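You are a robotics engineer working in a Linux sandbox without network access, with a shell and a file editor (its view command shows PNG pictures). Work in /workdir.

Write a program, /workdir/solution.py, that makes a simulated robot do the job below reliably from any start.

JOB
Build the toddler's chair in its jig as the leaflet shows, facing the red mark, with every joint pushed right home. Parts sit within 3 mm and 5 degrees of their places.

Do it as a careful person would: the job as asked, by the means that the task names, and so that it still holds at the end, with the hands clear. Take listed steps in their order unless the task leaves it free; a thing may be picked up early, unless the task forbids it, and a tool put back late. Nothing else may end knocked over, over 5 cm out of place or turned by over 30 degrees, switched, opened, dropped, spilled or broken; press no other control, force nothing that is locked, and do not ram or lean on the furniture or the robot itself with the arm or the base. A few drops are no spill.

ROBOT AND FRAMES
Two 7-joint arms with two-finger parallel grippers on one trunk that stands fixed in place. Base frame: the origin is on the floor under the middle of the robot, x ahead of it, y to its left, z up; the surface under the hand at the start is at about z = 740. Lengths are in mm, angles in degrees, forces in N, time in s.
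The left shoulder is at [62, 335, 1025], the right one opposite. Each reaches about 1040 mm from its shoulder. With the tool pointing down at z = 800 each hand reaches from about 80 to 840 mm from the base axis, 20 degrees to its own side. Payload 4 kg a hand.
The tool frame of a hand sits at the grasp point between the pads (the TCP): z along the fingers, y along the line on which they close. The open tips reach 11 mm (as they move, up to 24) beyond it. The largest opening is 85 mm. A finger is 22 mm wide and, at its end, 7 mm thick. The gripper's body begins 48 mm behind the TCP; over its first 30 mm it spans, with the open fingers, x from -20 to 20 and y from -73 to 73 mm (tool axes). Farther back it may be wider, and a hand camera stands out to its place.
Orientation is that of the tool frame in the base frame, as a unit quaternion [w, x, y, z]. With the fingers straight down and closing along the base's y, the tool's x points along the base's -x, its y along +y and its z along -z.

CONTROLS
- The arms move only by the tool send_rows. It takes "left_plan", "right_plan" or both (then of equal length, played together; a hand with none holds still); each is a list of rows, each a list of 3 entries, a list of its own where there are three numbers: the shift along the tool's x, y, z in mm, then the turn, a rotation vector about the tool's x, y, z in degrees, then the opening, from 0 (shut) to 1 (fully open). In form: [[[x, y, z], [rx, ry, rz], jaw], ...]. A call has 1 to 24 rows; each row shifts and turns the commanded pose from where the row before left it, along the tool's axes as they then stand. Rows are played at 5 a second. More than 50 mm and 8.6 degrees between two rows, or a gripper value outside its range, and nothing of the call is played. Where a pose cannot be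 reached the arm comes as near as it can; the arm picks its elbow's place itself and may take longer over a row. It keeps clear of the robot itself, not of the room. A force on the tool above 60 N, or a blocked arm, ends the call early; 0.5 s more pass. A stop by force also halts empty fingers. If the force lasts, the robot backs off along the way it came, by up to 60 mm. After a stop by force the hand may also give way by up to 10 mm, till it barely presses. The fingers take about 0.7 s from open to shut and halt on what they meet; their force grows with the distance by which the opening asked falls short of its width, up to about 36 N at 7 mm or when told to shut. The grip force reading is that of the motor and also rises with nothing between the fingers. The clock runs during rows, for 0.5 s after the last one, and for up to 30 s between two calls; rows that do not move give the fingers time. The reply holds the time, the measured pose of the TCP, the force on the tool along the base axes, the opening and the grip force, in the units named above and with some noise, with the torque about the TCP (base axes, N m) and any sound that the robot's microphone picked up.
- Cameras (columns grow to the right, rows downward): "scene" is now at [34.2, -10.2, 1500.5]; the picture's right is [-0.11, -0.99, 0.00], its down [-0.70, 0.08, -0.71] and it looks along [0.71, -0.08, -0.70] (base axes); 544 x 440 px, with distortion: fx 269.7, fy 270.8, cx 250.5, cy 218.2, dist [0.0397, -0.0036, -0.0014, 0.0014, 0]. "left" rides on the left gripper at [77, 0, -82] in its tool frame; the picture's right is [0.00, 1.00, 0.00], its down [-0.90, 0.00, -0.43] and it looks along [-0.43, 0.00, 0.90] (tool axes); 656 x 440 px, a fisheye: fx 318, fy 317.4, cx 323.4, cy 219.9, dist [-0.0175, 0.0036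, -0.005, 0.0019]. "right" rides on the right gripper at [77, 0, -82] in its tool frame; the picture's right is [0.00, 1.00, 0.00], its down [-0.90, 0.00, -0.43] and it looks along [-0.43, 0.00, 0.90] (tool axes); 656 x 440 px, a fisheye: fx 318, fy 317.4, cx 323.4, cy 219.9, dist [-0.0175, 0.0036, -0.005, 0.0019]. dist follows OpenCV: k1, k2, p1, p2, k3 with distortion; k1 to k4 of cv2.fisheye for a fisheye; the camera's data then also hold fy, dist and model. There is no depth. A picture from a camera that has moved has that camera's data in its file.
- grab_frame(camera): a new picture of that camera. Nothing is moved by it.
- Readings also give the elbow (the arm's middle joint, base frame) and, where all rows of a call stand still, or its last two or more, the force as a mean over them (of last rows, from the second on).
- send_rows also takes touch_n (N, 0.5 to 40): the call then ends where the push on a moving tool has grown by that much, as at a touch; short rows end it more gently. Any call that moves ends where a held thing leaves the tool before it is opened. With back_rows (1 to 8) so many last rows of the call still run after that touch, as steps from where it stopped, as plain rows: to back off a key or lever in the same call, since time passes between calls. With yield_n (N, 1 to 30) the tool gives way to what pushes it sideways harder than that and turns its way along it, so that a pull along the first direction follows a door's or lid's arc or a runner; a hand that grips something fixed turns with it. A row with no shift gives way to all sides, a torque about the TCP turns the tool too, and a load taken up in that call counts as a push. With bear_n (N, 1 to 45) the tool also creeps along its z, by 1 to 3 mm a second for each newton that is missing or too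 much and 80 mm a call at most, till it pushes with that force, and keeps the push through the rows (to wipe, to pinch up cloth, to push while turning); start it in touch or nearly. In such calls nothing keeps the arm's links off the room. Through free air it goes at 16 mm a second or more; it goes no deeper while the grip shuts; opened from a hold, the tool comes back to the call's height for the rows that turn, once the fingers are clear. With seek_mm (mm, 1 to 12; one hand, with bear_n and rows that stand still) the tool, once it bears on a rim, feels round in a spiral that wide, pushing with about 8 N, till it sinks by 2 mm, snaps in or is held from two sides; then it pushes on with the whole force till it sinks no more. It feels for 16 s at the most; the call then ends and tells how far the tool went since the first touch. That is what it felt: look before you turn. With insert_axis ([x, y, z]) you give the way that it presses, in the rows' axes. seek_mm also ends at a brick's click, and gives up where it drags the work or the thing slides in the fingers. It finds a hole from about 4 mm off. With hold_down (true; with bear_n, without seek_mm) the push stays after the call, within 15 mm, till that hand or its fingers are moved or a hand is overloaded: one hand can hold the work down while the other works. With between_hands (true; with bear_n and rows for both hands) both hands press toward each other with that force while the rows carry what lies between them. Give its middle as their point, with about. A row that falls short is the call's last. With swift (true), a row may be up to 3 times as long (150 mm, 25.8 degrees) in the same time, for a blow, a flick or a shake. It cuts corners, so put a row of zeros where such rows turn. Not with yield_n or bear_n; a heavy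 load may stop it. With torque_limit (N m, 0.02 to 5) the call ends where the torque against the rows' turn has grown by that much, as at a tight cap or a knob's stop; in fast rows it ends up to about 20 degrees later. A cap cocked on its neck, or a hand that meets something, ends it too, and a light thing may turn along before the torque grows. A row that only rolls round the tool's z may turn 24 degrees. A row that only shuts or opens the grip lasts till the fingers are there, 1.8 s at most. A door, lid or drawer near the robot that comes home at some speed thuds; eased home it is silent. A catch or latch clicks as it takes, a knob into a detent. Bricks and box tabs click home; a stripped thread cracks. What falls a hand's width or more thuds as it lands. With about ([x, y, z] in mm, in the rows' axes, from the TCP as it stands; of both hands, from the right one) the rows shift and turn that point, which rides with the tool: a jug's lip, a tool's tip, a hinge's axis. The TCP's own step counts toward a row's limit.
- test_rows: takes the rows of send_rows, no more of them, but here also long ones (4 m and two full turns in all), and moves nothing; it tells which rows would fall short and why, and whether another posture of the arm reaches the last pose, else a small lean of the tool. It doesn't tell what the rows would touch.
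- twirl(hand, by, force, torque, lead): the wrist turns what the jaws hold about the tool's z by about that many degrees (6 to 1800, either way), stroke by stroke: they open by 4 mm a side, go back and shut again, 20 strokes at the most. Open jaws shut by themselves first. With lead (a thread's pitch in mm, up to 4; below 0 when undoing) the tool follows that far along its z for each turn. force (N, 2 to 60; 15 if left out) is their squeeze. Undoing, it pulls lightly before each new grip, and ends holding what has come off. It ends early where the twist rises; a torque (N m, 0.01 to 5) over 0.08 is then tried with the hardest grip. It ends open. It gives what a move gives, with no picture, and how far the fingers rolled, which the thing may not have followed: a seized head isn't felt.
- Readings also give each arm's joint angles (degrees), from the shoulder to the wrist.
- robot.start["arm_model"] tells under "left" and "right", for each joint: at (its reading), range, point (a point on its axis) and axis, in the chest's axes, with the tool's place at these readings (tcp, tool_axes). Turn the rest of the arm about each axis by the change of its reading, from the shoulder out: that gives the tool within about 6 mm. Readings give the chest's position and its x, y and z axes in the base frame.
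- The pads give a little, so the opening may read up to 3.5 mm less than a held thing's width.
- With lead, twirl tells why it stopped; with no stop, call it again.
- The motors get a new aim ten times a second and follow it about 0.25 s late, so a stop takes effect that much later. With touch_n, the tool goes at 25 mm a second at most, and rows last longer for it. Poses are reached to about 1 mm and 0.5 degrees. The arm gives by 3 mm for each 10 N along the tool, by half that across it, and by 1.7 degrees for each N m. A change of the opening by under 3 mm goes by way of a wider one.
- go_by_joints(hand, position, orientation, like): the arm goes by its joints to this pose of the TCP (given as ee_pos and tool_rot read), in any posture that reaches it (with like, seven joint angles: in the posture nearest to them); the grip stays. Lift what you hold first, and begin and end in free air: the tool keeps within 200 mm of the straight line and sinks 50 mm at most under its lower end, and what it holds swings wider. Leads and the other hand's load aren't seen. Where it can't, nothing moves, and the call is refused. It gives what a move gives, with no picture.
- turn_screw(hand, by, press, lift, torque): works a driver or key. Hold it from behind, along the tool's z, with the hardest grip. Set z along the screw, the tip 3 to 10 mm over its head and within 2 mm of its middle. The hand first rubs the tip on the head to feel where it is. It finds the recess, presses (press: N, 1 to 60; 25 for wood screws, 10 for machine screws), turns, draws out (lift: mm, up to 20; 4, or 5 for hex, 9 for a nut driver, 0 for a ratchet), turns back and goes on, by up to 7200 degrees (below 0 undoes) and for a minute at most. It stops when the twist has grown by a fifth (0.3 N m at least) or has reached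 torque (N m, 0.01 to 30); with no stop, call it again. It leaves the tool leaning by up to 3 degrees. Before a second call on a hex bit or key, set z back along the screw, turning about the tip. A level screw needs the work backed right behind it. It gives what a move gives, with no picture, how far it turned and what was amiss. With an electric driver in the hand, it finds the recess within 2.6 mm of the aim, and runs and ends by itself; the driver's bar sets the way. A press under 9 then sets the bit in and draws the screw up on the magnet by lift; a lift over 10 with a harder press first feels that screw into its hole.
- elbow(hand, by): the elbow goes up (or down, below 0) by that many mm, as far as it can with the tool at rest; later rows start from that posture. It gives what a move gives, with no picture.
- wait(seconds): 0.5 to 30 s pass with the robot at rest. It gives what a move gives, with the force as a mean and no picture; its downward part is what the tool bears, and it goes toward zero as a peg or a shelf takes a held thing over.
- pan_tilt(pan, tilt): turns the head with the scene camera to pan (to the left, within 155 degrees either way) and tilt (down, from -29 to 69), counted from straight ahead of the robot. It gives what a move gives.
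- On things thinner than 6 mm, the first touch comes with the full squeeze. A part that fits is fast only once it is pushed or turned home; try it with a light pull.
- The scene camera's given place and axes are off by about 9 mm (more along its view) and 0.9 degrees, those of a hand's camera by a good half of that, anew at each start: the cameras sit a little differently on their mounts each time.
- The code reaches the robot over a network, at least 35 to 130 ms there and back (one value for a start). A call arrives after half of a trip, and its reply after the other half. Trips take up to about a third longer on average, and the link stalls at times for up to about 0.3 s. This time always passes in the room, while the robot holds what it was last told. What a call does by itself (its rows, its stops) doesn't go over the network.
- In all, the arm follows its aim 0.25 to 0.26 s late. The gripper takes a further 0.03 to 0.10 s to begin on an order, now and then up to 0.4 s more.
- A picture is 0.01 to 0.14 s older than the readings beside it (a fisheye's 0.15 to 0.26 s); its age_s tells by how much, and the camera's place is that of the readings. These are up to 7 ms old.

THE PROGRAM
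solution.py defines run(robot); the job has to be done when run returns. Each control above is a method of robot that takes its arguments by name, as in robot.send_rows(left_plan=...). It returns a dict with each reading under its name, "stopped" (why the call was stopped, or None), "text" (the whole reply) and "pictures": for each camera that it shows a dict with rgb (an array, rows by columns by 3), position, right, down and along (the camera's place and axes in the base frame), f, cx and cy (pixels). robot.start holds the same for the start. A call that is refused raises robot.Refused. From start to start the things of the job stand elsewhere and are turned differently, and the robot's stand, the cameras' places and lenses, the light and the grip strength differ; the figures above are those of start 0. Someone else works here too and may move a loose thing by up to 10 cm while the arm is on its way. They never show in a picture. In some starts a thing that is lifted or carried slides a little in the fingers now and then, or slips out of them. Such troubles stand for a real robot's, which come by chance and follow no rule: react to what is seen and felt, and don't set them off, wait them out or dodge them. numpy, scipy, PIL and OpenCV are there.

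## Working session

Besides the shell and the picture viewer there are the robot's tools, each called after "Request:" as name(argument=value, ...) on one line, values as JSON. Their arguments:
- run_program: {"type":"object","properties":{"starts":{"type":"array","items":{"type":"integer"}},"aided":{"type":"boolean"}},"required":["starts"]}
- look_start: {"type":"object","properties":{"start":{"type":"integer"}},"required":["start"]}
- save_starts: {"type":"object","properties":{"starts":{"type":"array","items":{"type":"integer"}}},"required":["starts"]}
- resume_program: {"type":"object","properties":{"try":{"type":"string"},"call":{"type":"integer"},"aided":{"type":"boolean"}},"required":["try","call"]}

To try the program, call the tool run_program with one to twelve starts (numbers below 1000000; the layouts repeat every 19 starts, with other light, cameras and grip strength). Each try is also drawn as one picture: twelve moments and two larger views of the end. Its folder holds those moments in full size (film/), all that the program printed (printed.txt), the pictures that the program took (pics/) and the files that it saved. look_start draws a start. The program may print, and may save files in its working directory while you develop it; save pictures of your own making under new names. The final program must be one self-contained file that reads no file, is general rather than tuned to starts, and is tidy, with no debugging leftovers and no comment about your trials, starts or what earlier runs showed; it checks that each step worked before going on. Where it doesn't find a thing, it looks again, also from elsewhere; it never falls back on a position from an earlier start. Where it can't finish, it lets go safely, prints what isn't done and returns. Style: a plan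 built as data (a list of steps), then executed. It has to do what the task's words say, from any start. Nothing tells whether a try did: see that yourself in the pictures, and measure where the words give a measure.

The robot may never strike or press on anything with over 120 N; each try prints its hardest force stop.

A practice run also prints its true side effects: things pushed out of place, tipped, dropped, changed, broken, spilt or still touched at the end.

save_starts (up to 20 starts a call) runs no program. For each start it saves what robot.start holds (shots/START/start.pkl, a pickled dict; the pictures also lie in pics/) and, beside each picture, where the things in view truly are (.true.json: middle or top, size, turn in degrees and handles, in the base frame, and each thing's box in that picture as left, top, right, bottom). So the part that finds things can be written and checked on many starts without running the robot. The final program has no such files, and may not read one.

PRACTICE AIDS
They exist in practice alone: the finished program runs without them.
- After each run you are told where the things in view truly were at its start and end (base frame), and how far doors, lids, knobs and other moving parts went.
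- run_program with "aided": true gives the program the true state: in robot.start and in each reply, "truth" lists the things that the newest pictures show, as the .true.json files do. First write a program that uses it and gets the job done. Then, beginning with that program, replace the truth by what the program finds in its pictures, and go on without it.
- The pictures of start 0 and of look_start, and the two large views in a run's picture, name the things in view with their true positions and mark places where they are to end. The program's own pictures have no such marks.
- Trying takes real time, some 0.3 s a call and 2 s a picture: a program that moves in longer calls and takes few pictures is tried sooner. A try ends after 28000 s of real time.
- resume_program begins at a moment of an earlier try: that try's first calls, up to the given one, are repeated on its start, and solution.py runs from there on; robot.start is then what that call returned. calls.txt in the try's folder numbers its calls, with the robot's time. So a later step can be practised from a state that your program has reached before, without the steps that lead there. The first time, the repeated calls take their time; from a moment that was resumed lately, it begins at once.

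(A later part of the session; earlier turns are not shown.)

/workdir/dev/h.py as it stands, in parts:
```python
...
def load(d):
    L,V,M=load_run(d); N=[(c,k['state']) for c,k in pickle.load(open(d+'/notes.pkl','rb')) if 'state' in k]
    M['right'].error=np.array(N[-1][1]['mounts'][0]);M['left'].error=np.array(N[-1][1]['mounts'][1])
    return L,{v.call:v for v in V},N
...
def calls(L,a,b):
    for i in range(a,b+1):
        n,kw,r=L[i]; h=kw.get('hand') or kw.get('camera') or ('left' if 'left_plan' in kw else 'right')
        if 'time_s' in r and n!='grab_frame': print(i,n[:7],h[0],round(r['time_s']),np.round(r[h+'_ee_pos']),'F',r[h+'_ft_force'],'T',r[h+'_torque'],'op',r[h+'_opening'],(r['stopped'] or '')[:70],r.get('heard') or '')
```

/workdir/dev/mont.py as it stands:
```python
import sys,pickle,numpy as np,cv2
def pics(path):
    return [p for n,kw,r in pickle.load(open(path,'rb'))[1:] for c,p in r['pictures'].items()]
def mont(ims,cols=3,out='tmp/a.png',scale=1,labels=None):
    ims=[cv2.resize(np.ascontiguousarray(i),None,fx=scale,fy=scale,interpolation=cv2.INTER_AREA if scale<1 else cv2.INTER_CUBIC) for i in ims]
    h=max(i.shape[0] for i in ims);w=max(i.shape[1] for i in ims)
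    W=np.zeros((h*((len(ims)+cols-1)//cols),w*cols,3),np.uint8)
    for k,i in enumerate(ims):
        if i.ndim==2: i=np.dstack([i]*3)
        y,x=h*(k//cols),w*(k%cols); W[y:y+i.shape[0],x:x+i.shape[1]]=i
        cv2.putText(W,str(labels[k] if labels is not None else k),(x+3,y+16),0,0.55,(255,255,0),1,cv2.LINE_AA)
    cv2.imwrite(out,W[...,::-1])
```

Request:
run_program(starts=[1,2,4,5,6,7,8,9,10,14], aided=true)

```text
start 1: the program ran to its end; ended at 2058 s after 841 calls; force stops 0; side effects: none; picture: runs/022_start1/film.png
truly, at the start (base frame, mm): slotted leg middle [411.0, -134.0, 805.0], turned -178.0 degrees; slotted leg middle [431.0, -271.0, 805.0], turned -76.0 degrees; slotted leg middle [543.0, -526.0, 805.0], turned 62.0 degrees; slotted leg middle [632.0, -267.0, 805.0], turned 6.0 degrees; plain rail middle [524.0, -274.0, 757.0], turned -91.0 degrees; plain rail middle [575.0, -246.0, 757.0], turned -95.0 degrees; pinned rail middle [432.0, -481.0, 765.0], turned 123.0 degrees; pinned rail middle [774.0, -27.0, 765.0], turned 75.0 degrees; seat board middle [470.0, 318.0, 748.0], turned -90.0 degrees; seat board middle [552.0, 284.0, 748.0], turned -92.0 degrees; seat board middle [643.0, 326.0, 748.0], turned -91.0 degrees; seat board middle [727.0, 354.0, 748.0], turned 86.0 degrees; square peg middle [564.0, -445.0, 793.0], turned -87.0 degrees; square peg middle [618.0, -442.0, 793.0], turned -87.0 degrees; grooved post middle [693.0, -439.0, 844.0], turned -87.0 degrees; grooved post middle [758.0, -436.0, 844.0], turned 93.0 degrees
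truly, at the end (base frame, mm): slotted leg middle [675.0, 100.0, 823.0], turned 180.0 degrees; slotted leg middle [485.0, 100.0, 823.0], turned -90.0 degrees; slotted leg middle [485.0, -90.0, 823.0], turned 0.0 degrees; slotted leg middle [675.0, -90.0, 823.0], turned 90.0 degrees; plain rail middle [485.0, 5.0, 871.0], turned 90.0 degrees; pinned rail middle [580.0, 100.0, 879.0], turned 180.0 degrees; pinned rail middle [580.0, -90.0, 879.0], turned 0.0 degrees; seat board middle [549.0, 5.0, 896.0], turned -90.0 degrees; seat board middle [675.0, 5.0, 896.0], turned -90.0 degrees; seat board middle [611.0, 5.0, 896.0], turned -90.0 degrees; seat board middle [485.0, 5.0, 896.0], turned 90.0 degrees; square peg middle [485.0, 100.0, 881.0], turned 0.0 degrees; square peg middle [485.0, -90.0, 881.0], turned 0.0 degrees; grooved post middle [675.0, 100.0, 956.0], turned -90.0 degrees; grooved post middle [675.0, -90.0, 956.0], turned 90.0 degrees; ladder slat middle [676.0, 5.0, 941.0], turned -90.0 degrees
[163] TROUBLE front rail: the plain rail slipped out of the fingers 
[180] FOUND plain rail [ 530.  -274.2  757.5] [   6.6    0.  -188.2] lean 1 [0.77, 586.24]
[190] TROUBLE front rail: the plain rail slipped out of the fingers 
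[204] FOUND plain rail [ 560.4 -273.1  749.5] [ 31.    0.9 -49.3] lean 92 [0.71, 641.36]
[549] NOT THERE slat [ 693.9 -297.1  767.3] (np.float64(0.16575618759004856), np.float64(193.10916464536172))
[549] TROUBLE middle slat: the parts do not lie as they were last seen 
[562] NOT THERE board [672.8   5.5 895.6] (np.float64(0.33392723810286956), np.float64(417.86476301905685))
[562] FOUND slat [ 692.2 -297.3  767.6] [-1.7 -0.2  0.2] lean 6 [0.69, 541.92]
[602] NOT THERE leg [674.3 -89.9 822.6] (np.float64(0.27877450698789014), np.float64(947.7427420700433))
[602] NOT THERE plain rail [674.3   5.1 870.6] (np.float64(0.08560419048203875), np.float64(835.7861893330221))
[602] TROUBLE middle slat: a board is nowhere to be seen 
[602] TROUBLE back right leg: no leg is at hand 
[619] NOT THERE leg [674.4 100.1 822.6] (np.float64(0.11296191380984758), np.float64(246.61194192538946))
[659] TROUBLE back right leg: a leg is nowhere to be seen 
[659] TROUBLE back left leg: no leg is at hand 
[719] TROUBLE back left leg: a leg is nowhere to be seen 
[719] TROUBLE back left leg: no leg is at hand 
[778] TROUBLE back left leg: a leg is nowhere to be seen 
[778] TROUBLE back left leg: no leg is at hand 
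[837] TROUBLE back left leg: a leg is nowhere to be seen 
Not done: back left leg, back right leg, back rail, back board, middle slat, highest slat, top rail, putting the rack back, looking the chair over.

start 2: the program ran to its end; ended at 1124 s after 535 calls; force stops 0; side effects: none; picture: runs/022_start2/film.png
truly, at the start (base frame, mm): slotted leg middle [359.0, -153.0, 805.0], turned -138.0 degrees; slotted leg middle [431.0, -200.0, 805.0], turned 171.0 degrees; slotted leg middle [472.0, -286.0, 805.0], turned -11.0 degrees; slotted leg middle [386.0, -332.0, 805.0], turned -98.0 degrees; plain rail middle [793.0, -119.0, 757.0], turned 172.0 degrees; plain rail middle [535.0, -275.0, 757.0], turned -94.0 degrees; pinned rail middle [584.0, -254.0, 765.0], turned -93.0 degrees; pinned rail middle [651.0, -283.0, 765.0], turned -83.0 degrees; seat board middle [390.0, 318.0, 748.0], turned -94.0 degrees; seat board middle [500.0, 286.0, 748.0], turned -91.0 degrees; seat board middle [596.0, 328.0, 748.0], turned -90.0 degrees; seat board middle [682.0, 314.0, 748.0], turned -91.0 degrees; square peg middle [485.0, -419.0, 793.0], turned -90.0 degrees; square peg middle [540.0, -419.0, 793.0], turned -90.0 degrees; grooved post middle [615.0, -418.0, 844.0], turned -90.0 degrees; grooved post middle [680.0, -418.0, 844.0], turned 90.0 degrees
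truly, at the end (base frame, mm): slotted leg middle [625.0, 100.0, 823.0], turned -180.0 degrees; slotted leg middle [625.0, -90.0, 823.0], turned 90.0 degrees; slotted leg middle [435.0, -90.0, 823.0], turned 0.0 degrees; slotted leg middle [435.0, 100.0, 823.0], turned -90.0 degrees; plain rail middle [435.0, 5.0, 871.0], turned -90.0 degrees; pinned rail middle [530.0, -90.0, 879.0], turned 0.0 degrees; pinned rail middle [530.0, 100.0, 879.0], turned 0.0 degrees; seat board middle [625.0, 5.0, 896.0], turned -90.0 degrees; seat board middle [499.0, 5.0, 896.0], turned -90.0 degrees; seat board middle [562.0, 6.0, 896.0], turned -90.0 degrees; seat board middle [435.0, 5.0, 896.0], turned -90.0 degrees; square peg middle [435.0, 100.0, 881.0], turned 0.0 degrees; square peg middle [435.0, -90.0, 881.0], turned 0.0 degrees; grooved post middle [625.0, 100.0, 956.0], turned -90.0 degrees; grooved post middle [625.0, -90.0, 956.0], turned 90.0 degrees; ladder slat middle [625.0, 4.0, 980.0], turned -90.0 degrees
[470] TROUBLE highest slat: the parts do not lie as they were last seen 
The chair is built.

start 4: the program ran to its end; ended at 1286 s after 571 calls; force stops 0; side effects: none; picture: runs/022_start4/film.png
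truly, at the start (base frame, mm): slotted leg middle [472.0, -213.0, 805.0], turned -150.0 degrees; slotted leg middle [442.0, -323.0, 805.0], turned -137.0 degrees; slotted leg middle [658.0, -539.0, 805.0], turned -168.0 degrees; slotted leg middle [454.0, -491.0, 805.0], turned 134.0 degrees; plain rail middle [376.0, -263.0, 757.0], turned 80.0 degrees; plain rail middle [563.0, -292.0, 757.0], turned 98.0 degrees; pinned rail middle [735.0, 12.0, 765.0], turned 111.0 degrees; pinned rail middle [654.0, -278.0, 765.0], turned -95.0 degrees; seat board middle [384.0, 297.0, 748.0], turned -91.0 degrees; seat board middle [467.0, 308.0, 748.0], turned -90.0 degrees; seat board middle [580.0, 351.0, 748.0], turned 85.0 degrees; seat board middle [676.0, 336.0, 748.0], turned -92.0 degrees; square peg middle [539.0, -451.0, 793.0], turned -87.0 degrees; square peg middle [594.0, -448.0, 793.0], turned -87.0 degrees; grooved post middle [669.0, -444.0, 844.0], turned -87.0 degrees; grooved post middle [734.0, -441.0, 844.0], turned 93.0 degrees
truly, at the end (base frame, mm): slotted leg middle [625.0, -90.0, 823.0], turned 90.0 degrees; slotted leg middle [435.0, 100.0, 823.0], turned -90.0 degrees; slotted leg middle [435.0, -90.0, 823.0], turned 0.0 degrees; slotted leg middle [625.0, 100.0, 823.0], turned -180.0 degrees; plain rail middle [435.0, 5.0, 871.0], turned 90.0 degrees; pinned rail middle [530.0, -90.0, 879.0], turned -180.0 degrees; pinned rail middle [530.0, 100.0, 879.0], turned 0.0 degrees; seat board middle [436.0, 5.0, 896.0], turned -90.0 degrees; seat board middle [625.0, 5.0, 896.0], turned -90.0 degrees; seat board middle [562.0, 4.0, 896.0], turned 90.0 degrees; seat board middle [499.0, 5.0, 896.0], turned -90.0 degrees; square peg middle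 [435.0, 100.0, 881.0], turned 0.0 degrees; square peg middle [435.0, -90.0, 881.0], turned 0.0 degrees; grooved post middle [625.0, 100.0, 956.0], turned -90.0 degrees; grooved post middle [625.0, -90.0, 956.0], turned 90.0 degrees; ladder slat middle [625.0, 5.0, 941.0], turned -90.0 degrees
[457] NOT THERE slat [ 706.  -252.   767.3] (np.float64(0.2265031012589615), np.float64(206.07987544900556))
[457] TROUBLE middle slat: the parts do not lie as they were last seen 
[471] FOUND slat [ 705.  -251.7  767.7] [-1.   0.3  0.4] lean 7 [0.66, 554.78]
The chair is built.

start 5: the program ran to its end; ended at 1801 s after 759 calls; force stops 0; side effects: none; picture: runs/022_start5/film.png
truly, at the start (base frame, mm): slotted leg middle [407.0, -149.0, 805.0], turned 77.0 degrees; slotted leg middle [620.0, -438.0, 805.0], turned -13.0 degrees; slotted leg middle [434.0, -424.0, 805.0], turned -176.0 degrees; slotted leg middle [412.0, -250.0, 805.0], turned -107.0 degrees; plain rail middle [468.0, -195.0, 757.0], turned -89.0 degrees; plain rail middle [542.0, -167.0, 757.0], turned -81.0 degrees; pinned rail middle [622.0, -139.0, 765.0], turned 83.0 degrees; pinned rail middle [745.0, 197.0, 765.0], turned 68.0 degrees; seat board middle [382.0, 388.0, 748.0], turned -92.0 degrees; seat board middle [460.0, 391.0, 748.0], turned -90.0 degrees; seat board middle [566.0, 428.0, 748.0], turned -83.0 degrees; seat board middle [680.0, 437.0, 748.0], turned -91.0 degrees; square peg middle [507.0, -334.0, 793.0], turned -93.0 degrees; square peg middle [562.0, -337.0, 793.0], turned -93.0 degrees; grooved post middle [637.0, -340.0, 844.0], turned -93.0 degrees; grooved post middle [702.0, -343.0, 844.0], turned 87.0 degrees
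truly, at the end (base frame, mm): slotted leg middle [625.0, 200.0, 823.0], turned 180.0 degrees; slotted leg middle [435.0, 10.0, 823.0], turned 0.0 degrees; slotted leg middle [625.0, 10.0, 823.0], turned 90.0 degrees; slotted leg middle [435.0, 200.0, 823.0], turned -90.0 degrees; plain rail middle [435.0, 105.0, 871.0], turned -90.0 degrees; pinned rail middle [530.0, 10.0, 879.0], turned 180.0 degrees; pinned rail middle [530.0, 200.0, 879.0], turned 0.0 degrees; seat board middle [435.0, 105.0, 896.0], turned -90.0 degrees; seat board middle [625.0, 105.0, 896.0], turned -90.0 degrees; seat board middle [561.0, 105.0, 896.0], turned -90.0 degrees; seat board middle [498.0, 105.0, 896.0], turned -90.0 degrees; square peg middle [435.0, 200.0, 881.0], turned 0.0 degrees; square peg middle [435.0, 10.0, 881.0], turned 0.0 degrees; grooved post middle [624.0, 200.0, 956.0], turned -90.0 degrees; grooved post middle [625.0, 10.0, 956.0], turned 91.0 degrees; ladder slat middle [625.0, 105.0, 941.0], turned -90.0 degrees
[510] NOT THERE slat [ 689.7 -179.4  767.3] (np.float64(0.24618400628800896), np.float64(209.43996793635625))
[510] TROUBLE middle slat: the parts do not lie as they were last seen 
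[561] TROUBLE middle slat: a slat is nowhere to be seen 
[585] TROUBLE highest slat: no slat is at hand 
[642] TROUBLE highest slat: a slat is nowhere to be seen 
[642] TROUBLE highest slat: no slat is at hand 
[700] TROUBLE highest slat: a slat is nowhere to be seen 
[700] TROUBLE highest slat: no slat is at hand 
[758] TROUBLE highest slat: a slat is nowhere to be seen 
Not done: highest slat, top rail, putting the rack back, looking the chair over.

start 6: the program ran to its end; ended at 1485 s after 627 calls; force stops 0; side effects: none; picture: runs/022_start6/film.png
truly, at the start (base frame, mm): slotted leg middle [410.0, -168.0, 805.0], turned -150.0 degrees; slotted leg middle [679.0, -263.0, 805.0], turned 159.0 degrees; slotted leg middle [749.0, -539.0, 805.0], turned -23.0 degrees; slotted leg middle [437.0, -285.0, 805.0], turned -114.0 degrees; plain rail middle [507.0, -290.0, 757.0], turned -88.0 degrees; plain rail middle [615.0, -303.0, 757.0], turned -97.0 degrees; pinned rail middle [774.0, 7.0, 765.0], turned 88.0 degrees; pinned rail middle [971.0, -330.0, 765.0], turned 44.0 degrees; seat board middle [459.0, 308.0, 748.0], turned -95.0 degrees; seat board middle [554.0, 255.0, 748.0], turned -89.0 degrees; seat board middle [638.0, 256.0, 748.0], turned -89.0 degrees; seat board middle [726.0, 236.0, 748.0], turned -90.0 degrees; square peg middle [480.0, -505.0, 793.0], turned -77.0 degrees; square peg middle [534.0, -492.0, 793.0], turned -77.0 degrees; grooved post middle [606.0, -475.0, 844.0], turned -77.0 degrees; grooved post middle [670.0, -460.0, 844.0], turned 103.0 degrees
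truly, at the end (base frame, mm): slotted leg middle [675.0, -140.0, 823.0], turned 90.0 degrees; slotted leg middle [675.0, 50.0, 823.0], turned -180.0 degrees; slotted leg middle [485.0, -140.0, 823.0], turned 0.0 degrees; slotted leg middle [485.0, 50.0, 823.0], turned -90.0 degrees; plain rail middle [485.0, -45.0, 871.0], turned -90.0 degrees; pinned rail middle [580.0, 50.0, 879.0], turned 0.0 degrees; pinned rail middle [580.0, -140.0, 879.0], turned 0.0 degrees; seat board middle [675.0, -45.0, 896.0], turned -90.0 degrees; seat board middle [548.0, -45.0, 896.0], turned -90.0 degrees; seat board middle [611.0, -45.0, 896.0], turned -90.0 degrees; seat board middle [485.0, -45.0, 896.0], turned -90.0 degrees; square peg middle [485.0, 50.0, 881.0], turned -1.0 degrees; square peg middle [485.0, -140.0, 881.0], turned 180.0 degrees; grooved post middle [675.0, 50.0, 956.0], turned -89.0 degrees; grooved post middle [675.0, -140.0, 956.0], turned 90.0 degrees; ladder slat middle [675.0, -45.0, 941.0], turned -90.0 degrees
[252] TROUBLE front middle board: the board slipped out of the fingers 
[265] FOUND board [553.  255.2 748.1] [ -0.6   0.9 -38.4] lean 1 [0.77, 917.77]
[301] TROUBLE back board: the board slipped out of the fingers thud
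[314] FOUND board [525.5 274.8 748.2] [ -92.1   97.6 -218.9] lean 1 [0.62, 846.22]
[397] TROUBLE right peg: the peg slipped out of the fingers thud
[410] FOUND peg [ 581.7 -320.7  746. ] [  -2.8 -219.7 -224.1] lean 90 [0.67, 279.4]
[526] NOT THERE slat [ 703.  -315.2  767.3] (np.float64(0.26902019264521915), np.float64(198.20165128875846))
[526] TROUBLE middle slat: the parts do not lie as they were last seen 
[539] FOUND slat [ 701.5 -315.   768. ] [-1.4  0.2  0.6] lean 5 [0.71, 527.06]
[563] TROUBLE highest slat: the parts do not lie as they were last seen 
The chair is built.

start 7: the simulator could not run this start; take another

start 8: the program ran to its end; ended at 1664 s after 659 calls; force stops 1, the hardest at 70 N; side effects: tc leg3 on the floor; picture: runs/022_start8/film.png
truly, at the start (base frame, mm): slotted leg middle [404.0, -158.0, 805.0], turned -49.0 degrees; slotted leg middle [392.0, -226.0, 805.0], turned 155.0 degrees; slotted leg middle [405.0, -412.0, 805.0], turned -121.0 degrees; slotted leg middle [415.0, -541.0, 805.0], turned -131.0 degrees; plain rail middle [533.0, -267.0, 757.0], turned 34.0 degrees; plain rail middle [729.0, -516.0, 757.0], turned 6.0 degrees; pinned rail middle [794.0, -64.0, 765.0], turned -32.0 degrees; pinned rail middle [854.0, -266.0, 765.0], turned -53.0 degrees; seat board middle [405.0, 342.0, 748.0], turned -89.0 degrees; seat board middle [493.0, 294.0, 748.0], turned -97.0 degrees; seat board middle [595.0, 335.0, 748.0], turned -91.0 degrees; seat board middle [673.0, 305.0, 748.0], turned -89.0 degrees; square peg middle [490.0, -426.0, 793.0], turned -84.0 degrees; square peg middle [545.0, -420.0, 793.0], turned -84.0 degrees; grooved post middle [620.0, -413.0, 844.0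], turned -84.0 degrees; grooved post middle [684.0, -407.0, 844.0], turned 96.0 degrees
truly, at the end (base frame, mm): slotted leg middle [608.0, 107.0, 828.0], turned -179.0 degrees; slotted leg middle [441.0, 161.0, 767.0], turned -92.0 degrees; slotted leg middle [367.0, -41.0, 19.0], turned 33.0 degrees; slotted leg middle [353.0, 489.0, 759.0], turned 91.0 degrees; plain rail middle [293.0, 488.0, 662.0], turned 178.0 degrees; plain rail middle [500.0, 112.0, 820.0], turned -179.0 degrees; pinned rail middle [576.0, 159.0, 766.0], turned 47.0 degrees; pinned rail middle [854.0, -266.0, 765.0], turned -53.0 degrees; seat board middle [405.0, 342.0, 748.0], turned -89.0 degrees; seat board middle [493.0, 296.0, 748.0], turned -97.0 degrees; seat board middle [593.0, 338.0, 748.0], turned -92.0 degrees; seat board middle [673.0, 305.0, 748.0], turned -89.0 degrees; square peg middle [490.0, -426.0, 793.0], turned -84.0 degrees; square peg middle [545.0, -420.0, 793.0], turned -84.0 degrees; grooved post middle [620.0, -413.0, 844.0], turned -84.0 degrees; grooved post middle [684.0, -407.0, 844.0], turned 96.0 degrees
[215] NO PUSH
[221] NO PUSH
[227] TROUBLE left rail: the pinned rail does not sit right 
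[275] TROUBLE left rail: the pinned rail does not sit right 
[309] TROUBLE left rail: the pinned rail does not sit right 
[357] TROUBLE left rail: the pinned rail is not where it was put 
[366] NOT THERE leg [625.6 100.1 823.8] (np.float64(0.2069374970682923), np.float64(435.45537218850944))
[366] NOT THERE leg [435.6 100.  823.8] (np.float64(0.20934305395097916), np.float64(193.1478952259837))
[366] NOT THERE plain rail [625.7   5.1 871.8] (np.float64(0.25276922617916037), np.float64(598.5735543811587))
[366] NOT THERE plain rail [435.7   5.  871.8] (np.float64(0.19018763529303973), np.float64(433.02609073768906))
[401] NOT THERE leg [435.7 -90.  823.8] (np.float64(0.1990176203446242), np.float64(1263.5392539428833))
[401] FOUND leg [439.  -85.9 837.8] [-186.6 -186.    14. ] lean 2 [0.57, 1464.45]
[401] TROUBLE left rail: a pinned rail is nowhere to be seen 
[414] TROUBLE back left leg: stopped in row 2 (left hand): the force on the tool passed its limit at 70 N (the readings are from after the stop); the commanded pose is now the measured one 
[431] NOT THERE leg [500.5 486.2 805. ] (np.float64(0.07595477002114179), np.float64(145.35023752405377))
[431] TROUBLE back left leg: the parts do not lie as they were last seen 
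[443] NOT THERE leg [625.7 -89.9 823.8] (np.float64(0.2923025147871745), np.float64(159.78146518417094))
[478] FOUND leg [703.9 -11.1 773.3] [ 203.3 -497.3  -31.7] lean 101 [0.7, 1640.98]
[478] FOUND leg [764.1 162.4 792.6] [138.4 252.3 -31.2] lean 103 [0.67, 1397.72]
[553] TROUBLE back left leg: the leg does not go into its place 
[569] NOT THERE leg [764.1 162.4 792.6] (np.float64(0.13360748741270492), np.float64(658.6584219847697))
[569] FOUND leg [438.1 159.9 780.9] [-188.7   60.7  -59.1] lean 72 [0.59, 577.13]
[604] TROUBLE back left leg: a leg is nowhere to be seen 
[611] BAD GRIP True 63.4 [ 7.4  1.9 60.6  0.8 -1.6  0.4]
[613] TROUBLE back left leg: the fingers did not close on the leg 
[658] FOUND leg [441.9 160.9 767.3] [  3.8   1.8 -13.6] lean 90 [0.7, 1145.64]
Not done: back left leg, back right leg, front left leg, front right leg, back rail, front rail, left rail, right rail, rear middle board, front middle board, back board, front board, left peg, right peg, left post, right post, lowest slat, middle slat, highest slat, top rail, putting the rack back, looking the chair over.

start 9: the program ran to its end; ended at 1408 s after 590 calls; force stops 0; side effects: none; picture: runs/022_start9/film.png
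truly, at the start (base frame, mm): slotted leg middle [361.0, 54.0, 805.0], turned 132.0 degrees; slotted leg middle [389.0, -277.0, 805.0], turned -21.0 degrees; slotted leg middle [601.0, -536.0, 805.0], turned -135.0 degrees; slotted leg middle [404.0, -397.0, 805.0], turned -155.0 degrees; plain rail middle [475.0, -248.0, 757.0], turned -97.0 degrees; plain rail middle [529.0, -261.0, 757.0], turned -90.0 degrees; pinned rail middle [876.0, -89.0, 765.0], turned -78.0 degrees; pinned rail middle [576.0, -271.0, 765.0], turned 87.0 degrees; seat board middle [393.0, 264.0, 748.0], turned -93.0 degrees; seat board middle [496.0, 319.0, 748.0], turned -93.0 degrees; seat board middle [592.0, 330.0, 748.0], turned -94.0 degrees; seat board middle [673.0, 305.0, 748.0], turned -89.0 degrees; square peg middle [492.0, -427.0, 793.0], turned -99.0 degrees; square peg middle [546.0, -435.0, 793.0], turned -99.0 degrees; grooved post middle [620.0, -447.0, 844.0], turned -99.0 degrees; grooved post middle [684.0, -457.0, 844.0], turned 81.0 degrees
truly, at the end (base frame, mm): slotted leg middle [625.0, 100.0, 823.0], turned -180.0 degrees; slotted leg middle [625.0, -90.0, 823.0], turned 90.0 degrees; slotted leg middle [435.0, -90.0, 823.0], turned 0.0 degrees; slotted leg middle [435.0, 100.0, 823.0], turned -90.0 degrees; plain rail middle [625.0, 5.0, 871.0], turned -90.0 degrees; plain rail middle [435.0, 4.0, 871.0], turned -90.0 degrees; pinned rail middle [530.0, -91.0, 879.0], turned 0.0 degrees; seat board middle [470.0, 17.0, 904.0], turned -90.0 degrees; seat board middle [561.0, 4.0, 896.0], turned -90.0 degrees; seat board middle [500.0, 325.0, 748.0], turned -90.0 degrees; seat board middle [515.0, -1.0, 916.0], turned 90.0 degrees; square peg middle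 [492.0, -427.0, 793.0], turned -99.0 degrees; square peg middle [546.0, -435.0, 793.0], turned -99.0 degrees; grooved post middle [620.0, -447.0, 844.0], turned -99.0 degrees; grooved post middle [684.0, -457.0, 844.0], turned 81.0 degrees; ladder slat middle [666.0, -273.0, 767.0], turned -75.0 degrees
[220] TROUBLE left rail: the pinned rail slipped out of the fingers thud
[233] FOUND pinned rail [ 590.9 -220.8  765.4] [   1.5 -146.1 -187.8] lean 0 [0.71, 773.06]
[307] TROUBLE front middle board: the board slipped out of the fingers 
[352] TROUBLE front middle board: a board is nowhere to be seen 
[377] TROUBLE front middle board: the board has slid too far in the fingers 
[410] TROUBLE front middle board: the board has slid too far in the fingers 
[423] NOT THERE plain rail [435.1   5.1 870.6] (np.float64(0.32296620410963794), np.float64(458.8215602794995))
[423] FOUND board [519.3   6.  917.2] [ 20.3   0.3 -13.1] lean 90 [0.76, 803.96]
[458] FOUND plain rail [435.1   5.1 870.6] [0. 0. 0.] lean 0 [0.43, 1162.7]
[470] TROUBLE front middle board: the left arm has no clear way 
[491] TROUBLE front middle board: the left arm has no clear way 
[514] TROUBLE front middle board: the left arm has no clear way 
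[536] TROUBLE front middle board: the left arm has no clear way 
[559] TROUBLE front middle board: the left arm has no clear way 
[580] TROUBLE front middle board: the left arm has no clear way 
Not done: front middle board, back board, front board, left peg, right peg, left post, right post, lowest slat, middle slat, highest slat, top rail, putting the rack back, looking the chair over.

start 10: the simulator could not run this start; take another

start 14: the program ran to its end; ended at 1674 s after 710 calls; force stops 0; side effects: none; picture: runs/022_start14/film.png
truly, at the start (base frame, mm): slotted leg middle [508.0, -199.0, 805.0], turned 96.0 degrees; slotted leg middle [605.0, -539.0, 805.0], turned -156.0 degrees; slotted leg middle [518.0, -536.0, 805.0], turned -94.0 degrees; slotted leg middle [503.0, -334.0, 805.0], turned 138.0 degrees; plain rail middle [573.0, -278.0, 757.0], turned -84.0 degrees; plain rail middle [655.0, -233.0, 757.0], turned -89.0 degrees; pinned rail middle [837.0, -66.0, 765.0], turned -85.0 degrees; pinned rail middle [711.0, -275.0, 765.0], turned -77.0 degrees; seat board middle [501.0, 379.0, 748.0], turned -91.0 degrees; seat board middle [593.0, 354.0, 748.0], turned -87.0 degrees; seat board middle [686.0, 305.0, 748.0], turned -97.0 degrees; seat board middle [782.0, 315.0, 748.0], turned -89.0 degrees; square peg middle [552.0, -424.0, 793.0], turned -86.0 degrees; square peg middle [607.0, -420.0, 793.0], turned -86.0 degrees; grooved post middle [681.0, -415.0, 844.0], turned -86.0 degrees; grooved post middle [746.0, -410.0, 844.0], turned 94.0 degrees
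truly, at the end (base frame, mm): slotted leg middle [725.0, 100.0, 823.0], turned 180.0 degrees; slotted leg middle [535.0, -90.0, 823.0], turned 0.0 degrees; slotted leg middle [535.0, 100.0, 823.0], turned -90.0 degrees; slotted leg middle [725.0, -91.0, 823.0], turned 90.0 degrees; plain rail middle [535.0, 5.0, 871.0], turned -90.0 degrees; pinned rail middle [630.0, -90.0, 879.0], turned -180.0 degrees; pinned rail middle [630.0, 100.0, 879.0], turned 0.0 degrees; seat board middle [725.0, 5.0, 896.0], turned -90.0 degrees; seat board middle [599.0, 5.0, 896.0], turned -90.0 degrees; seat board middle [661.0, 4.0, 896.0], turned -90.0 degrees; seat board middle [535.0, 5.0, 896.0], turned -90.0 degrees; square peg middle [535.0, 100.0, 881.0], turned 0.0 degrees; square peg middle [535.0, -90.0, 881.0], turned 0.0 degrees; grooved post middle [725.0, -91.0, 956.0], turned 90.0 degrees; grooved post middle [725.0, 100.0, 956.0], turned -90.0 degrees; ladder slat middle [725.0, 5.0, 941.0], turned -90.0 degrees
[325] TROUBLE front board: the board slipped out of the fingers thud
[338] FOUND board [727.6 318.3 748.6] [   0.3   -0.1 -188.2] lean 2 [0.79, 958.76]
[418] TROUBLE left post: the post slipped out of the fingers 
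[431] FOUND post [ 798.3 -251.8  794.5] [  40.3  -53.  -204.4] lean 90 [0.78, 817.19]
[533] NOT THERE slat [ 713.3 -261.5  767.4] (np.float64(0.2519525169086344), np.float64(194.6246846283625))
[533] TROUBLE middle slat: the parts do not lie as they were last seen 
[586] FOUND slat [ 711.6 -261.5  768.2] [-1.7 -0.1  0.9] lean 6 [0.71, 1170.42]
The chair is built.
```

```bash
cd /workdir; ls runs | grep 022; tail -qn1 runs/022*/notes.txt; ls runs/022_start7 runs/022_start10; sed -n '/left rail/,/TROUBLE left rail: the pinned rail is not/p' runs/022_start8/notes.txt | cut -c1-170 | head -70
```

```text
022_start1
022_start10
022_start14
022_start2
022_start4
022_start5
022_start6
022_start7
022_start8
022_start9
real 3164 {'go_by_joints': 1010, 'wait': 158, 'grab_frame': 231, 'send_rows': 495} cpu 579
real 2649 {'go_by_joints': 800, 'wait': 124, 'grab_frame': 183, 'send_rows': 536} cpu 269
real 1985 {'go_by_joints': 489, 'wait': 90, 'grab_frame': 129, 'send_rows': 473} cpu 139
real 2192 {'go_by_joints': 627, 'wait': 111, 'grab_frame': 210, 'send_rows': 508} cpu 160
real 2730 {'go_by_joints': 827, 'wait': 139, 'grab_frame': 213, 'send_rows': 460} cpu 349
real 2392 {'go_by_joints': 698, 'wait': 109, 'grab_frame': 165, 'send_rows': 510} cpu 228
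real 2709 {'go_by_joints': 803, 'wait': 149, 'grab_frame': 256, 'send_rows': 276} cpu 520
real 2410 {'go_by_joints': 728, 'wait': 121, 'grab_frame': 180, 'send_rows': 303} cpu 343
runs/022_start10:
notes.txt
pics
printed.txt
solution.py

runs/022_start7:
notes.txt
pics
printed.txt
solution.py
[189] == left rail [795.  -63.6 765. ] r s22/22 r0,0 g0 e0
[193] seen [-0.8  0.2  0.   0.  -0.   0.2] [0.62, 283.17]
[202] held 17.9 [-0.  -0.2  0.9  0.1  0.1 -0. ] [0.56, 0.57, 0.56, 0.57] true [-0.5  0.3 -1. ] tilt 0
[206] in True [ 0.7  0.3 24.   0.2 -1.  -0.3] 0.0 [-1.5 -1.  -0.5]
[212] placed [ 0.1  0.8 26.4  1.2 -5.4  0.2] [0.31, 0.56] true [-1.6 -0.1 23.2] tilt 7
[212] placed [ 0.1  0.8 26.4  1.2 -5.4  0.2] [0.31, 0.56] true [-1.6 -0.1 23.2] tilt 7
[215] placed [-0.5  2.1 25.9  3.3 -4.8  0.3] [0.32, 0.54] true [-1.6 -0.1 23.2] tilt 7
[215] NO PUSH
[218] placed [ 1.   0.3 23.7  0.8 -7.1  0.2] [0.32, 0.63] true [-1.6 -0.1 23.2] tilt 7
[218] placed [ 1.   0.3 23.7  0.8 -7.1  0.2] [0.32, 0.63] true [-1.6 -0.1 23.2] tilt 7
[221] placed [-0.4  2.8 26.1  5.1 -5.1  0.5] [0.27, 0.53] true [-1.6 -0.1 23.2] tilt 7
[221] NO PUSH
[224] placed [ 1.5  0.6 24.2  1.  -7.2  0.3] [0.3, 0.63] true [-1.6 -0.1 23.2] tilt 7
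[224] placed [ 1.5  0.6 24.2  1.  -7.2  0.3] [0.3, 0.63] true [-1.6 -0.1 23.2] tilt 7
[227] placed [-0.5  2.3 25.4  3.9 -4.8  0.4] [0.3, 0.53] true [-1.6 -0.1 23.2] tilt 7
[227] TROUBLE left rail: the pinned rail does not sit right 
[227] == left rail [528.  100.6 905.1] l s6/0 r0,0 g0 e0
[231] seen [-0.1  0.2  0.  -0.  -0.   0.1] [0.62, 260.14]
[240] held 18.1 [ 0.6  0.6 -0.8 -0.1 -1.8  0.1] [0.66, 0.63, 0.71, 0.71] true [ 0.8 -0.5 -1.5] tilt 3
[242] in True [ 0.8  0.9 17.1  0.2 -0.3 -0. ] 0.0 [-0.1  0.3 -1.2]
[248] placed [ 2.8  1.1 18.4  0.9  3.1 -0.2] [0.37, 0.62] true [ 2.4 -0.1 15.2] tilt 6
[248] placed [ 2.8  1.1 18.4  0.9  3.1 -0.2] [0.37, 0.62] true [ 2.4 -0.1 15.2] tilt 6
[251] placed [ 2.6  1.1 18.5  1.   3.2 -0.3] [0.42, 0.64] true [ 2.4 -0.1 15.2] tilt 6
[254] pushed True 10 [ 0.8 -0.8 15.9]
[260] placed [ 1.1  0.1 16.5  1.9  5.2 -0. ] [0.33, 0.64] true [ 3.4 -1.1 13.2] tilt 7
[260] placed [ 1.1  0.1 16.5  1.9  5.2 -0. ] [0.33, 0.64] true [ 3.4 -1.1 13.2] tilt 7
[263] placed [ 0.8  0.  15.2  1.8  6.3 -0.1] [0.38, 0.7] true [ 3.4 -1.1 13.2] tilt 7
[266] pushed True 10 [ 0.7 -0.6 15.3]
[272] placed [ 3.5 -0.2 13.8  2.3  4.2  0.1] [0.33, 0.61] true [ 3.4 -1.1 13.2] tilt 7
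[272] placed [ 3.5 -0.2 13.8  2.3  4.2  0.1] [0.33, 0.61] true [ 3.4 -1.1 13.2] tilt 7
[275] placed [ 1.1 -0.3 15.3  1.8  5.8  0. ] [0.39, 0.68] true [ 3.4 -1.1 13.2] tilt 7
[275] TROUBLE left rail: the pinned rail does not sit right 
[275] == left rail [534.3  99.  894.9] l s6/0 r0,0 g0 e0
[278] seen [ 0.2 -0.1  0.   0.   0.   0. ] [0.72, 250.29]
[286] held 18.0 [ 0.1  0.3 -0.8  0.  -0.2  0. ] [0.63, 0.64, 0.64, 0.62] true [-0.7 -0.8 -1.1] tilt 0
[288] in True [ 0.4  0.1 20.7  0.1  0.3 -0.2] 0.0 [ 0.1 -0.7 -1.2]
[294] placed [ 0.1  1.7 15.7  1.4  0.3 -1. ] [0.43, 0.7] true [-0.6  0.9 14.2] tilt 1
[294] placed [ 0.1  1.7 15.7  1.4  0.3 -1. ] [0.43, 0.7] true [-0.6  0.9 14.2] tilt 1
[297] placed [ 0.1  1.9 15.7  1.6  0.3 -1. ] [0.47, 0.73] true [-0.6  0.9 14.2] tilt 1
[300] pushed True 0 [ 0.1 -0.3 14. ]
[306] placed [ 0.5  1.2 15.3  1.1 -0.1 -1.2] [0.42, 0.69] true [-0.6 -0.1 14.2] tilt 1
[306] placed [ 0.5  1.2 15.3  1.1 -0.1 -1.2] [0.42, 0.69] true [-0.6 -0.1 14.2] tilt 1
[309] placed [ 0.3  1.5 15.6  1.6 -0.1 -1.2] [0.47, 0.72] true [-0.6 -0.1 14.2] tilt 1
[309] TROUBLE left rail: the pinned rail does not sit right 
[309] == left rail [530.9 100.9 895.4] l s2/0 r0,0 g0 e0
[312] seen [ 0.1 -0.2 -0.   0.   0.   0. ] [0.74, 250.62]
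[320] held 18.0 [-0.   0.3  0.3 -0.1  0.   0.2] [0.7, 0.69, 0.69, 0.69] true [-0.3  0.  -2.1] tilt 1
[324] in True [-0.   0.2 38.2  0.2 -0.5 -0. ] 0.0 [-1.2  1.6  1. ]
[328] held 18.0 [-1.6 -0.   0.9  0.   8.4  0. ] [0.47, 0.54, 0.69, 0.69] true [-0.8 -0.8 -1.6] tilt 9
[332] held 18.0 [-1.8  0.   0.1 -0.1  7.7 -0.1] [0.36, 0.56, 0.61, 0.61] true [-0.3 -0.7 -0.8] tilt 9
[336] in True [ 1.2 -1.6 39.7  0.2 -0.9 -0.1] 0.0 [ 0.1  0.5 -0.7]
[340] held 18.0 [-0.  -0.2 10.9  0.   1.1  0.1] [0.3, 0.73, 0.7, 0.72] true [-0.1  0.1 -1.4] tilt 1
[344] held 18.0 [-0.1 -0.2 10.5  0.   1.5  0.1] [0.27, 0.67, 0.68, 0.67] true [-0.3  0.1 -0.9] tilt 1
[348] in True [ 2.2 -0.6 17.5 -0.1 -0.7  0. ] 0.0 [-0.4  0.5  3.3]
[354] placed [-0.1 -0.1 -0.   0.   0.   0. ] [0.25, 0.25] true [ 2.4 -1.1 47.2] tilt 1
[354] placed [-0.1 -0.1 -0.   0.   0.   0. ] [0.25, 0.25] true [ 2.4 -1.1 47.2] tilt 1
[357] placed [-0.1 -0.1  0.   0.   0.  -0. ] [0.27, 0.35] true [ 2.4 -1.1 47.2] tilt 1
[357] TROUBLE left rail: the pinned rail is not where it was put 
[401] TROUBLE left rail: a pinned rail is nowhere to be seen 
[401] == back left leg [439.  -85.9 837.8] l s2/0 r0,0 g0 e0
[404] seen [ 0.3  0.6 -0.  -0.2 -0.   0.1] [0.65, 238.44]
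[412] held 37.7 [ 0.5  0.2  0.4  0.1 -0.  -0. ] [0.63, 0.62, 0.61, 0.62] true [-0.4 -0.6 -1.5] tilt 2
[414] TROUBLE back left leg: stopped in row 2 (left hand): the force on the tool passed its limit at 70 N (the readings are from after the stop); the commanded pose is no
[417] held 37.9 [-12.1   0.2  -0.8  -0.1   3.7   0. ] [0.28, 0.3, 0.73, 0.73] true [-0.   0.3 -0.5] tilt 4
[421] held 37.9 [-11.9   0.3  -1.2  -0.    3.8   0.1] [0.27, 0.26, 0.7, 0.7] true [-0.2  0.3 -0.7] tilt 4
[425] in True [-0.3 -0.3  1.2 -0.   0.1  0. ] 0.0 [ 0.  -0.6  0.4]
[427] == back left leg [500.7 485.1 805. ] l s0/0 r0,0 g0 e0
[431] seen [  -0.1    1.2  130.   127.5 -127.    -0. ] [0.08, 145.35]
[431] NOT THERE leg [500.5 486.2 805. ] (np.float64(0.07595477002114179), np.float64(145.35023752405377))
[431] TROUBLE back left leg: the parts do not lie as they were last seen 
```

```bash
cd /workdir; export OMP_NUM_THREADS=1; tail -n4 runs/022_start7/notes.txt runs/022_start10/notes.txt; cat runs/022_start7/printed.txt runs/022_start10/printed.txt; sed -n '1,/left rail/p' runs/022_start8/notes.txt | cut -c1-150 | grep -v seen
```

```text
==> runs/022_start7/notes.txt <==

==> runs/022_start10/notes.txt <==
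[48] survey 17 23 [530.7   5.1 740.8] [array([ 2.9, -2.4,  1. ,  0.4, -0.1, -0.7]), array([ 3.8, -2.2,  1.6,  0.2, -0. , -0.1])] 0.6
[48] == back left leg [ 392.8 -226.3  805. ] r s7/8 r0,0 g0 e0
[61] held 38.1 [0.3 0.5 1.  0.3 0.1 0. ] [0.6, 0.6, 0.6, 0.6] true [-0.7 -0.8 -1.2] tilt 0
[64] in True [0.4 0.2 0.2 0.  0.1 0.1] 0.0 [-0.9  0.7  0.6]
[70] placed [ 0.4 -0.6  0.   0.   0.   0.2] [0.56, 0.61] true [-0.6 -0.1 -0.8] tilt 0
[70] == back right leg [ 404.7 -158.2  805. ] r s0/0 r0,0 g0 e0
[82] held 38.0 [ 0.9 -0.   0.9 -0.  -0.2 -0.1] [0.6, 0.59, 0.59, 0.59] true [-0.5  0.3 -0.5] tilt 0
[84] in True [ 0.   0.   0.3 -0.  -0.2 -0.3] 0.0 [-0.5 -0.1  1. ]
[90] placed [ 0.3 -0.3 -0.   0.  -0.  -0.4] [0.51, 0.56] true [-0.7 -0.1 -0.8] tilt 0
[90] == front left leg [ 406.5 -412.1  805. ] r s0/0 r0,0 g0 e0
[104] held 38.1 [ 0.3 -0.   0.5  0.2 -0.2 -0. ] [0.58, 0.58, 0.59, 0.58] true [-0.8  0.4 -0.5] tilt 0
[106] in True [ 0.1 -0.3  0.  -0.1  0.1 -0.1] 0.0 [-0.1  0.   1.2]
[112] placed [ 0.2 -0.9 -0.1  0.  -0.   0.2] [0.55, 0.62] true [-0.6 -0.  -0.8] tilt 0
[112] == front right leg [ 416.2 -541.1  805. ] r s8/7 r0,0 g0 e0
[126] held 38.1 [-0.   0.2  1.3 -0.1  0.  -0. ] [0.7, 0.7, 0.7, 0.7] true [ 0.  -0.1 -1.6] tilt 0
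[129] in True [-0.2  0.7 12.  -0.2  0.1 -0.1] 0.0 [-0.3  0.5 -1.7]
[133] held 38.1 [-0.3  0.1  0.3 -0.   0.2 -0. ] [0.7, 0.7, 0.7, 0.69] true [ 0.2 -0.9 -1.1] tilt 0
[137] held 38.1 [ 0.3  0.6  0.4 -0.  -0.1 -0.1] [0.59, 0.59, 0.64, 0.64] true [ 0.1 -0.8 -2.1] tilt 0
[141] in True [-0.7  0.5  0.7 -0.2 -0.1 -0.2] 0.0 [-1.2  1.2  0.4]
[147] placed [-0.5 -0.2  0.1 -0.   0.  -0.1] [0.6, 0.65] true [-0.7 -0.  -0.8] tilt 0
[147] == back rail [ 730.1 -516.4  757. ] r s0/0 r0,0 g0 e0
[161] held 18.0 [ 0.5  0.1 -0.5  0.7  0.1 -0.1] [0.67, 0.64, 0.67, 0.67] true [-0.2 -0.7  0.7] tilt 0
[163] in True [ 0.3 -0.  -1.3  0.4 -0.1 -0.1] 0.0 [ 0.3 -0.2  1.2]
[169] placed [ 0.7 -0.3  0.   0.   0.  -0. ] [0.62, 0.62] true [ 0.3 -1.1 -0.8] tilt 0
[169] == front rail [ 534.1 -267.2  757. ] r s0/0 r0,0 g0 e0
[181] held 17.9 [-0.3  0.2  1.2  0.9 -0.   0.1] [0.61, 0.62, 0.66, 0.66] true [ 0.5 -0.8 -0.7] tilt 0
[183] in True [ 0.5 -0.1  0.5  0.6  0.1  0.1] 0.0 [-1.2 -0.4  1.5]
[189] placed [-0.6  0.  -0.  -0.  -0.  -0.1] [0.69, 0.69] true [-0.7 -0.  -0.8] tilt 0
[189] == left rail [795.  -63.6 765. ] r s22/22 r0,0 g0 e0
```

```bash
cd /workdir; export OMP_NUM_THREADS=1; free -g; cat > dev/t17.py <<'E'
exec(open('/workdir/dev/h.py').read())
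d='runs/022_start8'
L,V,N=load(d)
calls(L,202,208); calls(L,240,243);calls(L,286,289); calls(L,298,301)
print(L[206][2]['text'][:600])
for c in (189,202,212,240,248,286,294,297,309,320):
    print(c,[(t['name'][:9],t['centre'],t['yaw'],t['tilt']) for t in V[c].truth if t['centre'][2]>815 and abs(t['centre'][1])<130])
mont([V[c].rgb for c in (202,212,215,297,309,331)],2)
E
python dev/t17.py
```

```text
               total        used        free      shared  buff/cache   available
Mem:               3           0           3           0           0           3
Swap:              0           0           0
203 go_by_j r 434 [524. 100. 924.] F [-0.1, 0.9, -1.6] T [0.0, 0.01, 0.03] op 17.9  
204 send_ro r 435 [524. 100. 926.] F [-0.1, 0.9, -0.8] T [-0.01, 0.01, 0.03] op 17.9  
205 send_ro r 436 [525. 100. 926.] F [0.1, 0.3, -0.3] T [-0.01, 0.02, -0.01] op 17.9  
206 send_ro r 438 [525. 101. 909.] F [-1.5, -1.0, -0.5] T [-0.05, -0.26, -0.03] op 17.9 stopped in row 7 (right hand): the force on the tool changed by as muc 
207 send_ro r 439 [525. 100. 909.] F [-0.6, 0.8, 0.5] T [-0.01, -0.03, 0.04] op 23.8  
208 send_ro r 441 [525. 100. 939.] F [0.7, -0.2, 0.5] T [0.0, 0.04, -0.03] op 23.8  
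241 go_by_j l 494 [530. 100. 926.] F [-0.2, 0.5, -0.6] T [-0.02, -0.03, -0.02] op 18.1  
242 send_ro l 496 [531. 100. 903.] F [-0.1, 0.3, -1.2] T [0.05, -0.08, -0.01] op 18.1 stopped in row 9 (left hand): the force on the tool changed by as much 
243 send_ro l 498 [530. 100. 904.] F [0.0, -0.6, -0.5] T [-0.01, 0.0, -0.01] op 24.0  
287 go_by_j l 615 [531. 100. 925.] F [-0.1, -0.8, -0.6] T [0.03, -0.02, -0.07] op 18.0  
288 send_ro l 618 [531. 100. 906.] F [0.1, -0.7, -1.2] T [-0.01, 0.06, -0.06] op 18.0 stopped in row 8 (left hand): the force on the tool changed by as much 
289 send_ro l 619 [531. 100. 906.] F [-0.5, -0.2, -0.3] T [0.01, 0.01, 0.0] op 24.0  
298 send_ro l 640 [ 545.  100. 1055.] F [0.3, 0.4, -0.1] T [-0.05, 0.04, 0.0] op 0.0  
299 go_by_j l 642 [530. 100. 942.] F [-0.3, -0.2, 0.7] T [-0.01, -0.01, 0.02] op 0.0  
300 send_ro l 644 [531. 100. 927.] F [0.9, 0.6, 1.3] T [-0.01, -0.02, -0.01] op 0.0 stopped in row 7 (left hand): the force on the tool changed by as much 
301 send_ro l 645 [531. 100. 943.] F [-0.4, -0.1, 0.5] T [-0.01, -0.03, -0.01] op 0.0  
time_s: 437.9
left_ee_pos: [285.7, 412.2, 1102.1]
left_tool_rot: [0.001, -0.489, 0.872, 0.0]
left_ft_force: [0.7, 0.4, 0.3]
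left_torque: [0.03, -0.01, 0.02]
left_opening: 85.1
left_gripper_force: 0.0
left_joint angles: [-18.5, -10.1, 1.3, 105.1, 0.3, 84.9, 141.4]
left_elbow: [-10.1, 311.9, 1438.9]
right_ee_pos: [524.7, 100.6, 909.1]
right_tool_rot: [0.0, 0.978, -0.002, 0.206]
right_ft_force: [-1.5, -1.0, -0.5]
right_torque: [-0.05, -0.26, -0.03]
right_opening: 17.9
right_gripper_force: 32.9
right_joint angles: [52.6, 40.5, 1.8, 78.5, 23.3, 48.1, -65.3]
right_elbow: [228.8, -118.6, 1345.0]
righ
189 [('slotted l', [625.0, -90.0, 823.0], 90.0, 0), ('slotted l', [625.0, 100.0, 823.0], -180.0, 0), ('slotted l', [435.0, 100.0, 823.0], -90.0, 0), ('slotted l', [435.0, -90.0, 823.0], 0.0, 0), ('plain rai', [435.0, 5.0, 871.0], 90.0, 0), ('plain rai', [626.0, 4.0, 871.0], 90.0, 0)]
202 [('slotted l', [625.0, -90.0, 823.0], 90.0, 0), ('slotted l', [625.0, 100.0, 823.0], -180.0, 0), ('slotted l', [435.0, 100.0, 823.0], -90.0, 0), ('slotted l', [435.0, -90.0, 823.0], 0.0, 0), ('plain rai', [435.0, 5.0, 871.0], 90.0, 0), ('plain rai', [626.0, 4.0, 871.0], 90.0, 0), ('pinned ra', [531.0, 100.0, 950.0], 0.0, 0)]
212 [('slotted l', [625.0, -90.0, 823.0], 90.0, 0), ('slotted l', [625.0, 100.0, 823.0], 180.0, 0), ('slotted l', [435.0, 100.0, 823.0], -90.0, 0), ('slotted l', [435.0, -90.0, 823.0], 0.0, 0), ('plain rai', [435.0, 5.0, 871.0], 90.0, 0), ('plain rai', [626.0, 5.0, 871.0], 90.0, 0), ('pinned ra', [529.0, 100.0, 903.0], 0.0, 7)]
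240 [('slotted l', [625.0, -90.0, 823.0], 90.0, 0), ('slotted l', [625.0, 100.0, 823.0], 180.0, 0), ('slotted l', [437.0, 103.0, 837.0], -90.0, 2), ('slotted l', [435.0, -90.0, 823.0], 0.0, 0), ('plain rai', [435.0, 6.0, 879.0], 90.0, 4), ('plain rai', [626.0, 5.0, 871.0], 90.0, 0), ('pinned ra', [532.0, 100.0, 947.0], 0.0, 3)]
248 [('slotted l', [625.0, -90.0, 823.0], 90.0, 0), ('slotted l', [626.0, 100.0, 823.0], 180.0, 1), ('slotted l', [437.0, 102.0, 837.0], -90.0, 1), ('slotted l', [435.0, -90.0, 823.0], 0.0, 0), ('plain rai', [436.0, 6.0, 879.0], 89.0, 4), ('plain rai', [626.0, 5.0, 871.0], 89.0, 0), ('pinned ra', [533.0, 100.0, 895.0], 0.0, 6)]
286 [('slotted l', [625.0, -91.0, 823.0], 90.0, 1), ('slotted l', [622.0, 101.0, 837.0], -180.0, 3), ('slotted l', [438.0, 103.0, 880.0], -90.0, 4), ('slotted l', [436.0, -77.0, 839.0], -2.0, 11), ('plain rai', [434.0, 6.0, 918.0], 90.0, 8), ('plain rai', [624.0, 5.0, 878.0], 90.0, 5), ('pinned ra', [530.0, 100.0, 948.0], 0.0, 0)]
294 [('slotted l', [625.0, -90.0, 823.0], 90.0, 1), ('slotted l', [623.0, 101.0, 837.0], 180.0, 3), ('slotted l', [437.0, 103.0, 838.0], -91.0, 3), ('slotted l', [436.0, -83.0, 837.0], -1.0, 6), ('plain rai', [433.0, 8.0, 897.0], 89.0, 5), ('plain rai', [625.0, 5.0, 878.0], 90.0, 5), ('pinned ra', [530.0, 101.0, 894.0], -1.0, 1)]
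297 [('slotted l', [625.0, -90.0, 823.0], 90.0, 1), ('slotted l', [623.0, 101.0, 837.0], 180.0, 3), ('slotted l', [437.0, 103.0, 838.0], -91.0, 3), ('slotted l', [436.0, -83.0, 837.0], -1.0, 6), ('plain rai', [433.0, 8.0, 897.0], 89.0, 5), ('plain rai', [625.0, 5.0, 878.0], 90.0, 5), ('pinned ra', [530.0, 101.0, 894.0], -1.0, 1)]
309 [('slotted l', [625.0, -91.0, 823.0], 90.0, 1), ('slotted l', [624.0, 101.0, 837.0], 180.0, 3), ('slotted l', [437.0, 103.0, 838.0], -91.0, 3), ('slotted l', [436.0, -84.0, 837.0], -1.0, 6), ('plain rai', [433.0, 7.0, 897.0], 89.0, 5), ('plain rai', [625.0, 4.0, 878.0], 90.0, 5), ('pinned ra', [530.0, 100.0, 894.0], -1.0, 1)]
320 [('slotted l', [625.0, -90.0, 823.0], 90.0, 1), ('slotted l', [624.0, 102.0, 837.0], 180.0, 3), ('slotted l', [439.0, 104.0, 837.0], -91.0, 1), ('slotted l', [437.0, -83.0, 837.0], -1.0, 4), ('plain rai', [436.0, 9.0, 895.0], 89.0, 4), ('plain rai', [625.0, 5.0, 878.0], 90.0, 5), ('pinned ra', [531.0, 100.0, 948.0], 0.0, 1)]
```

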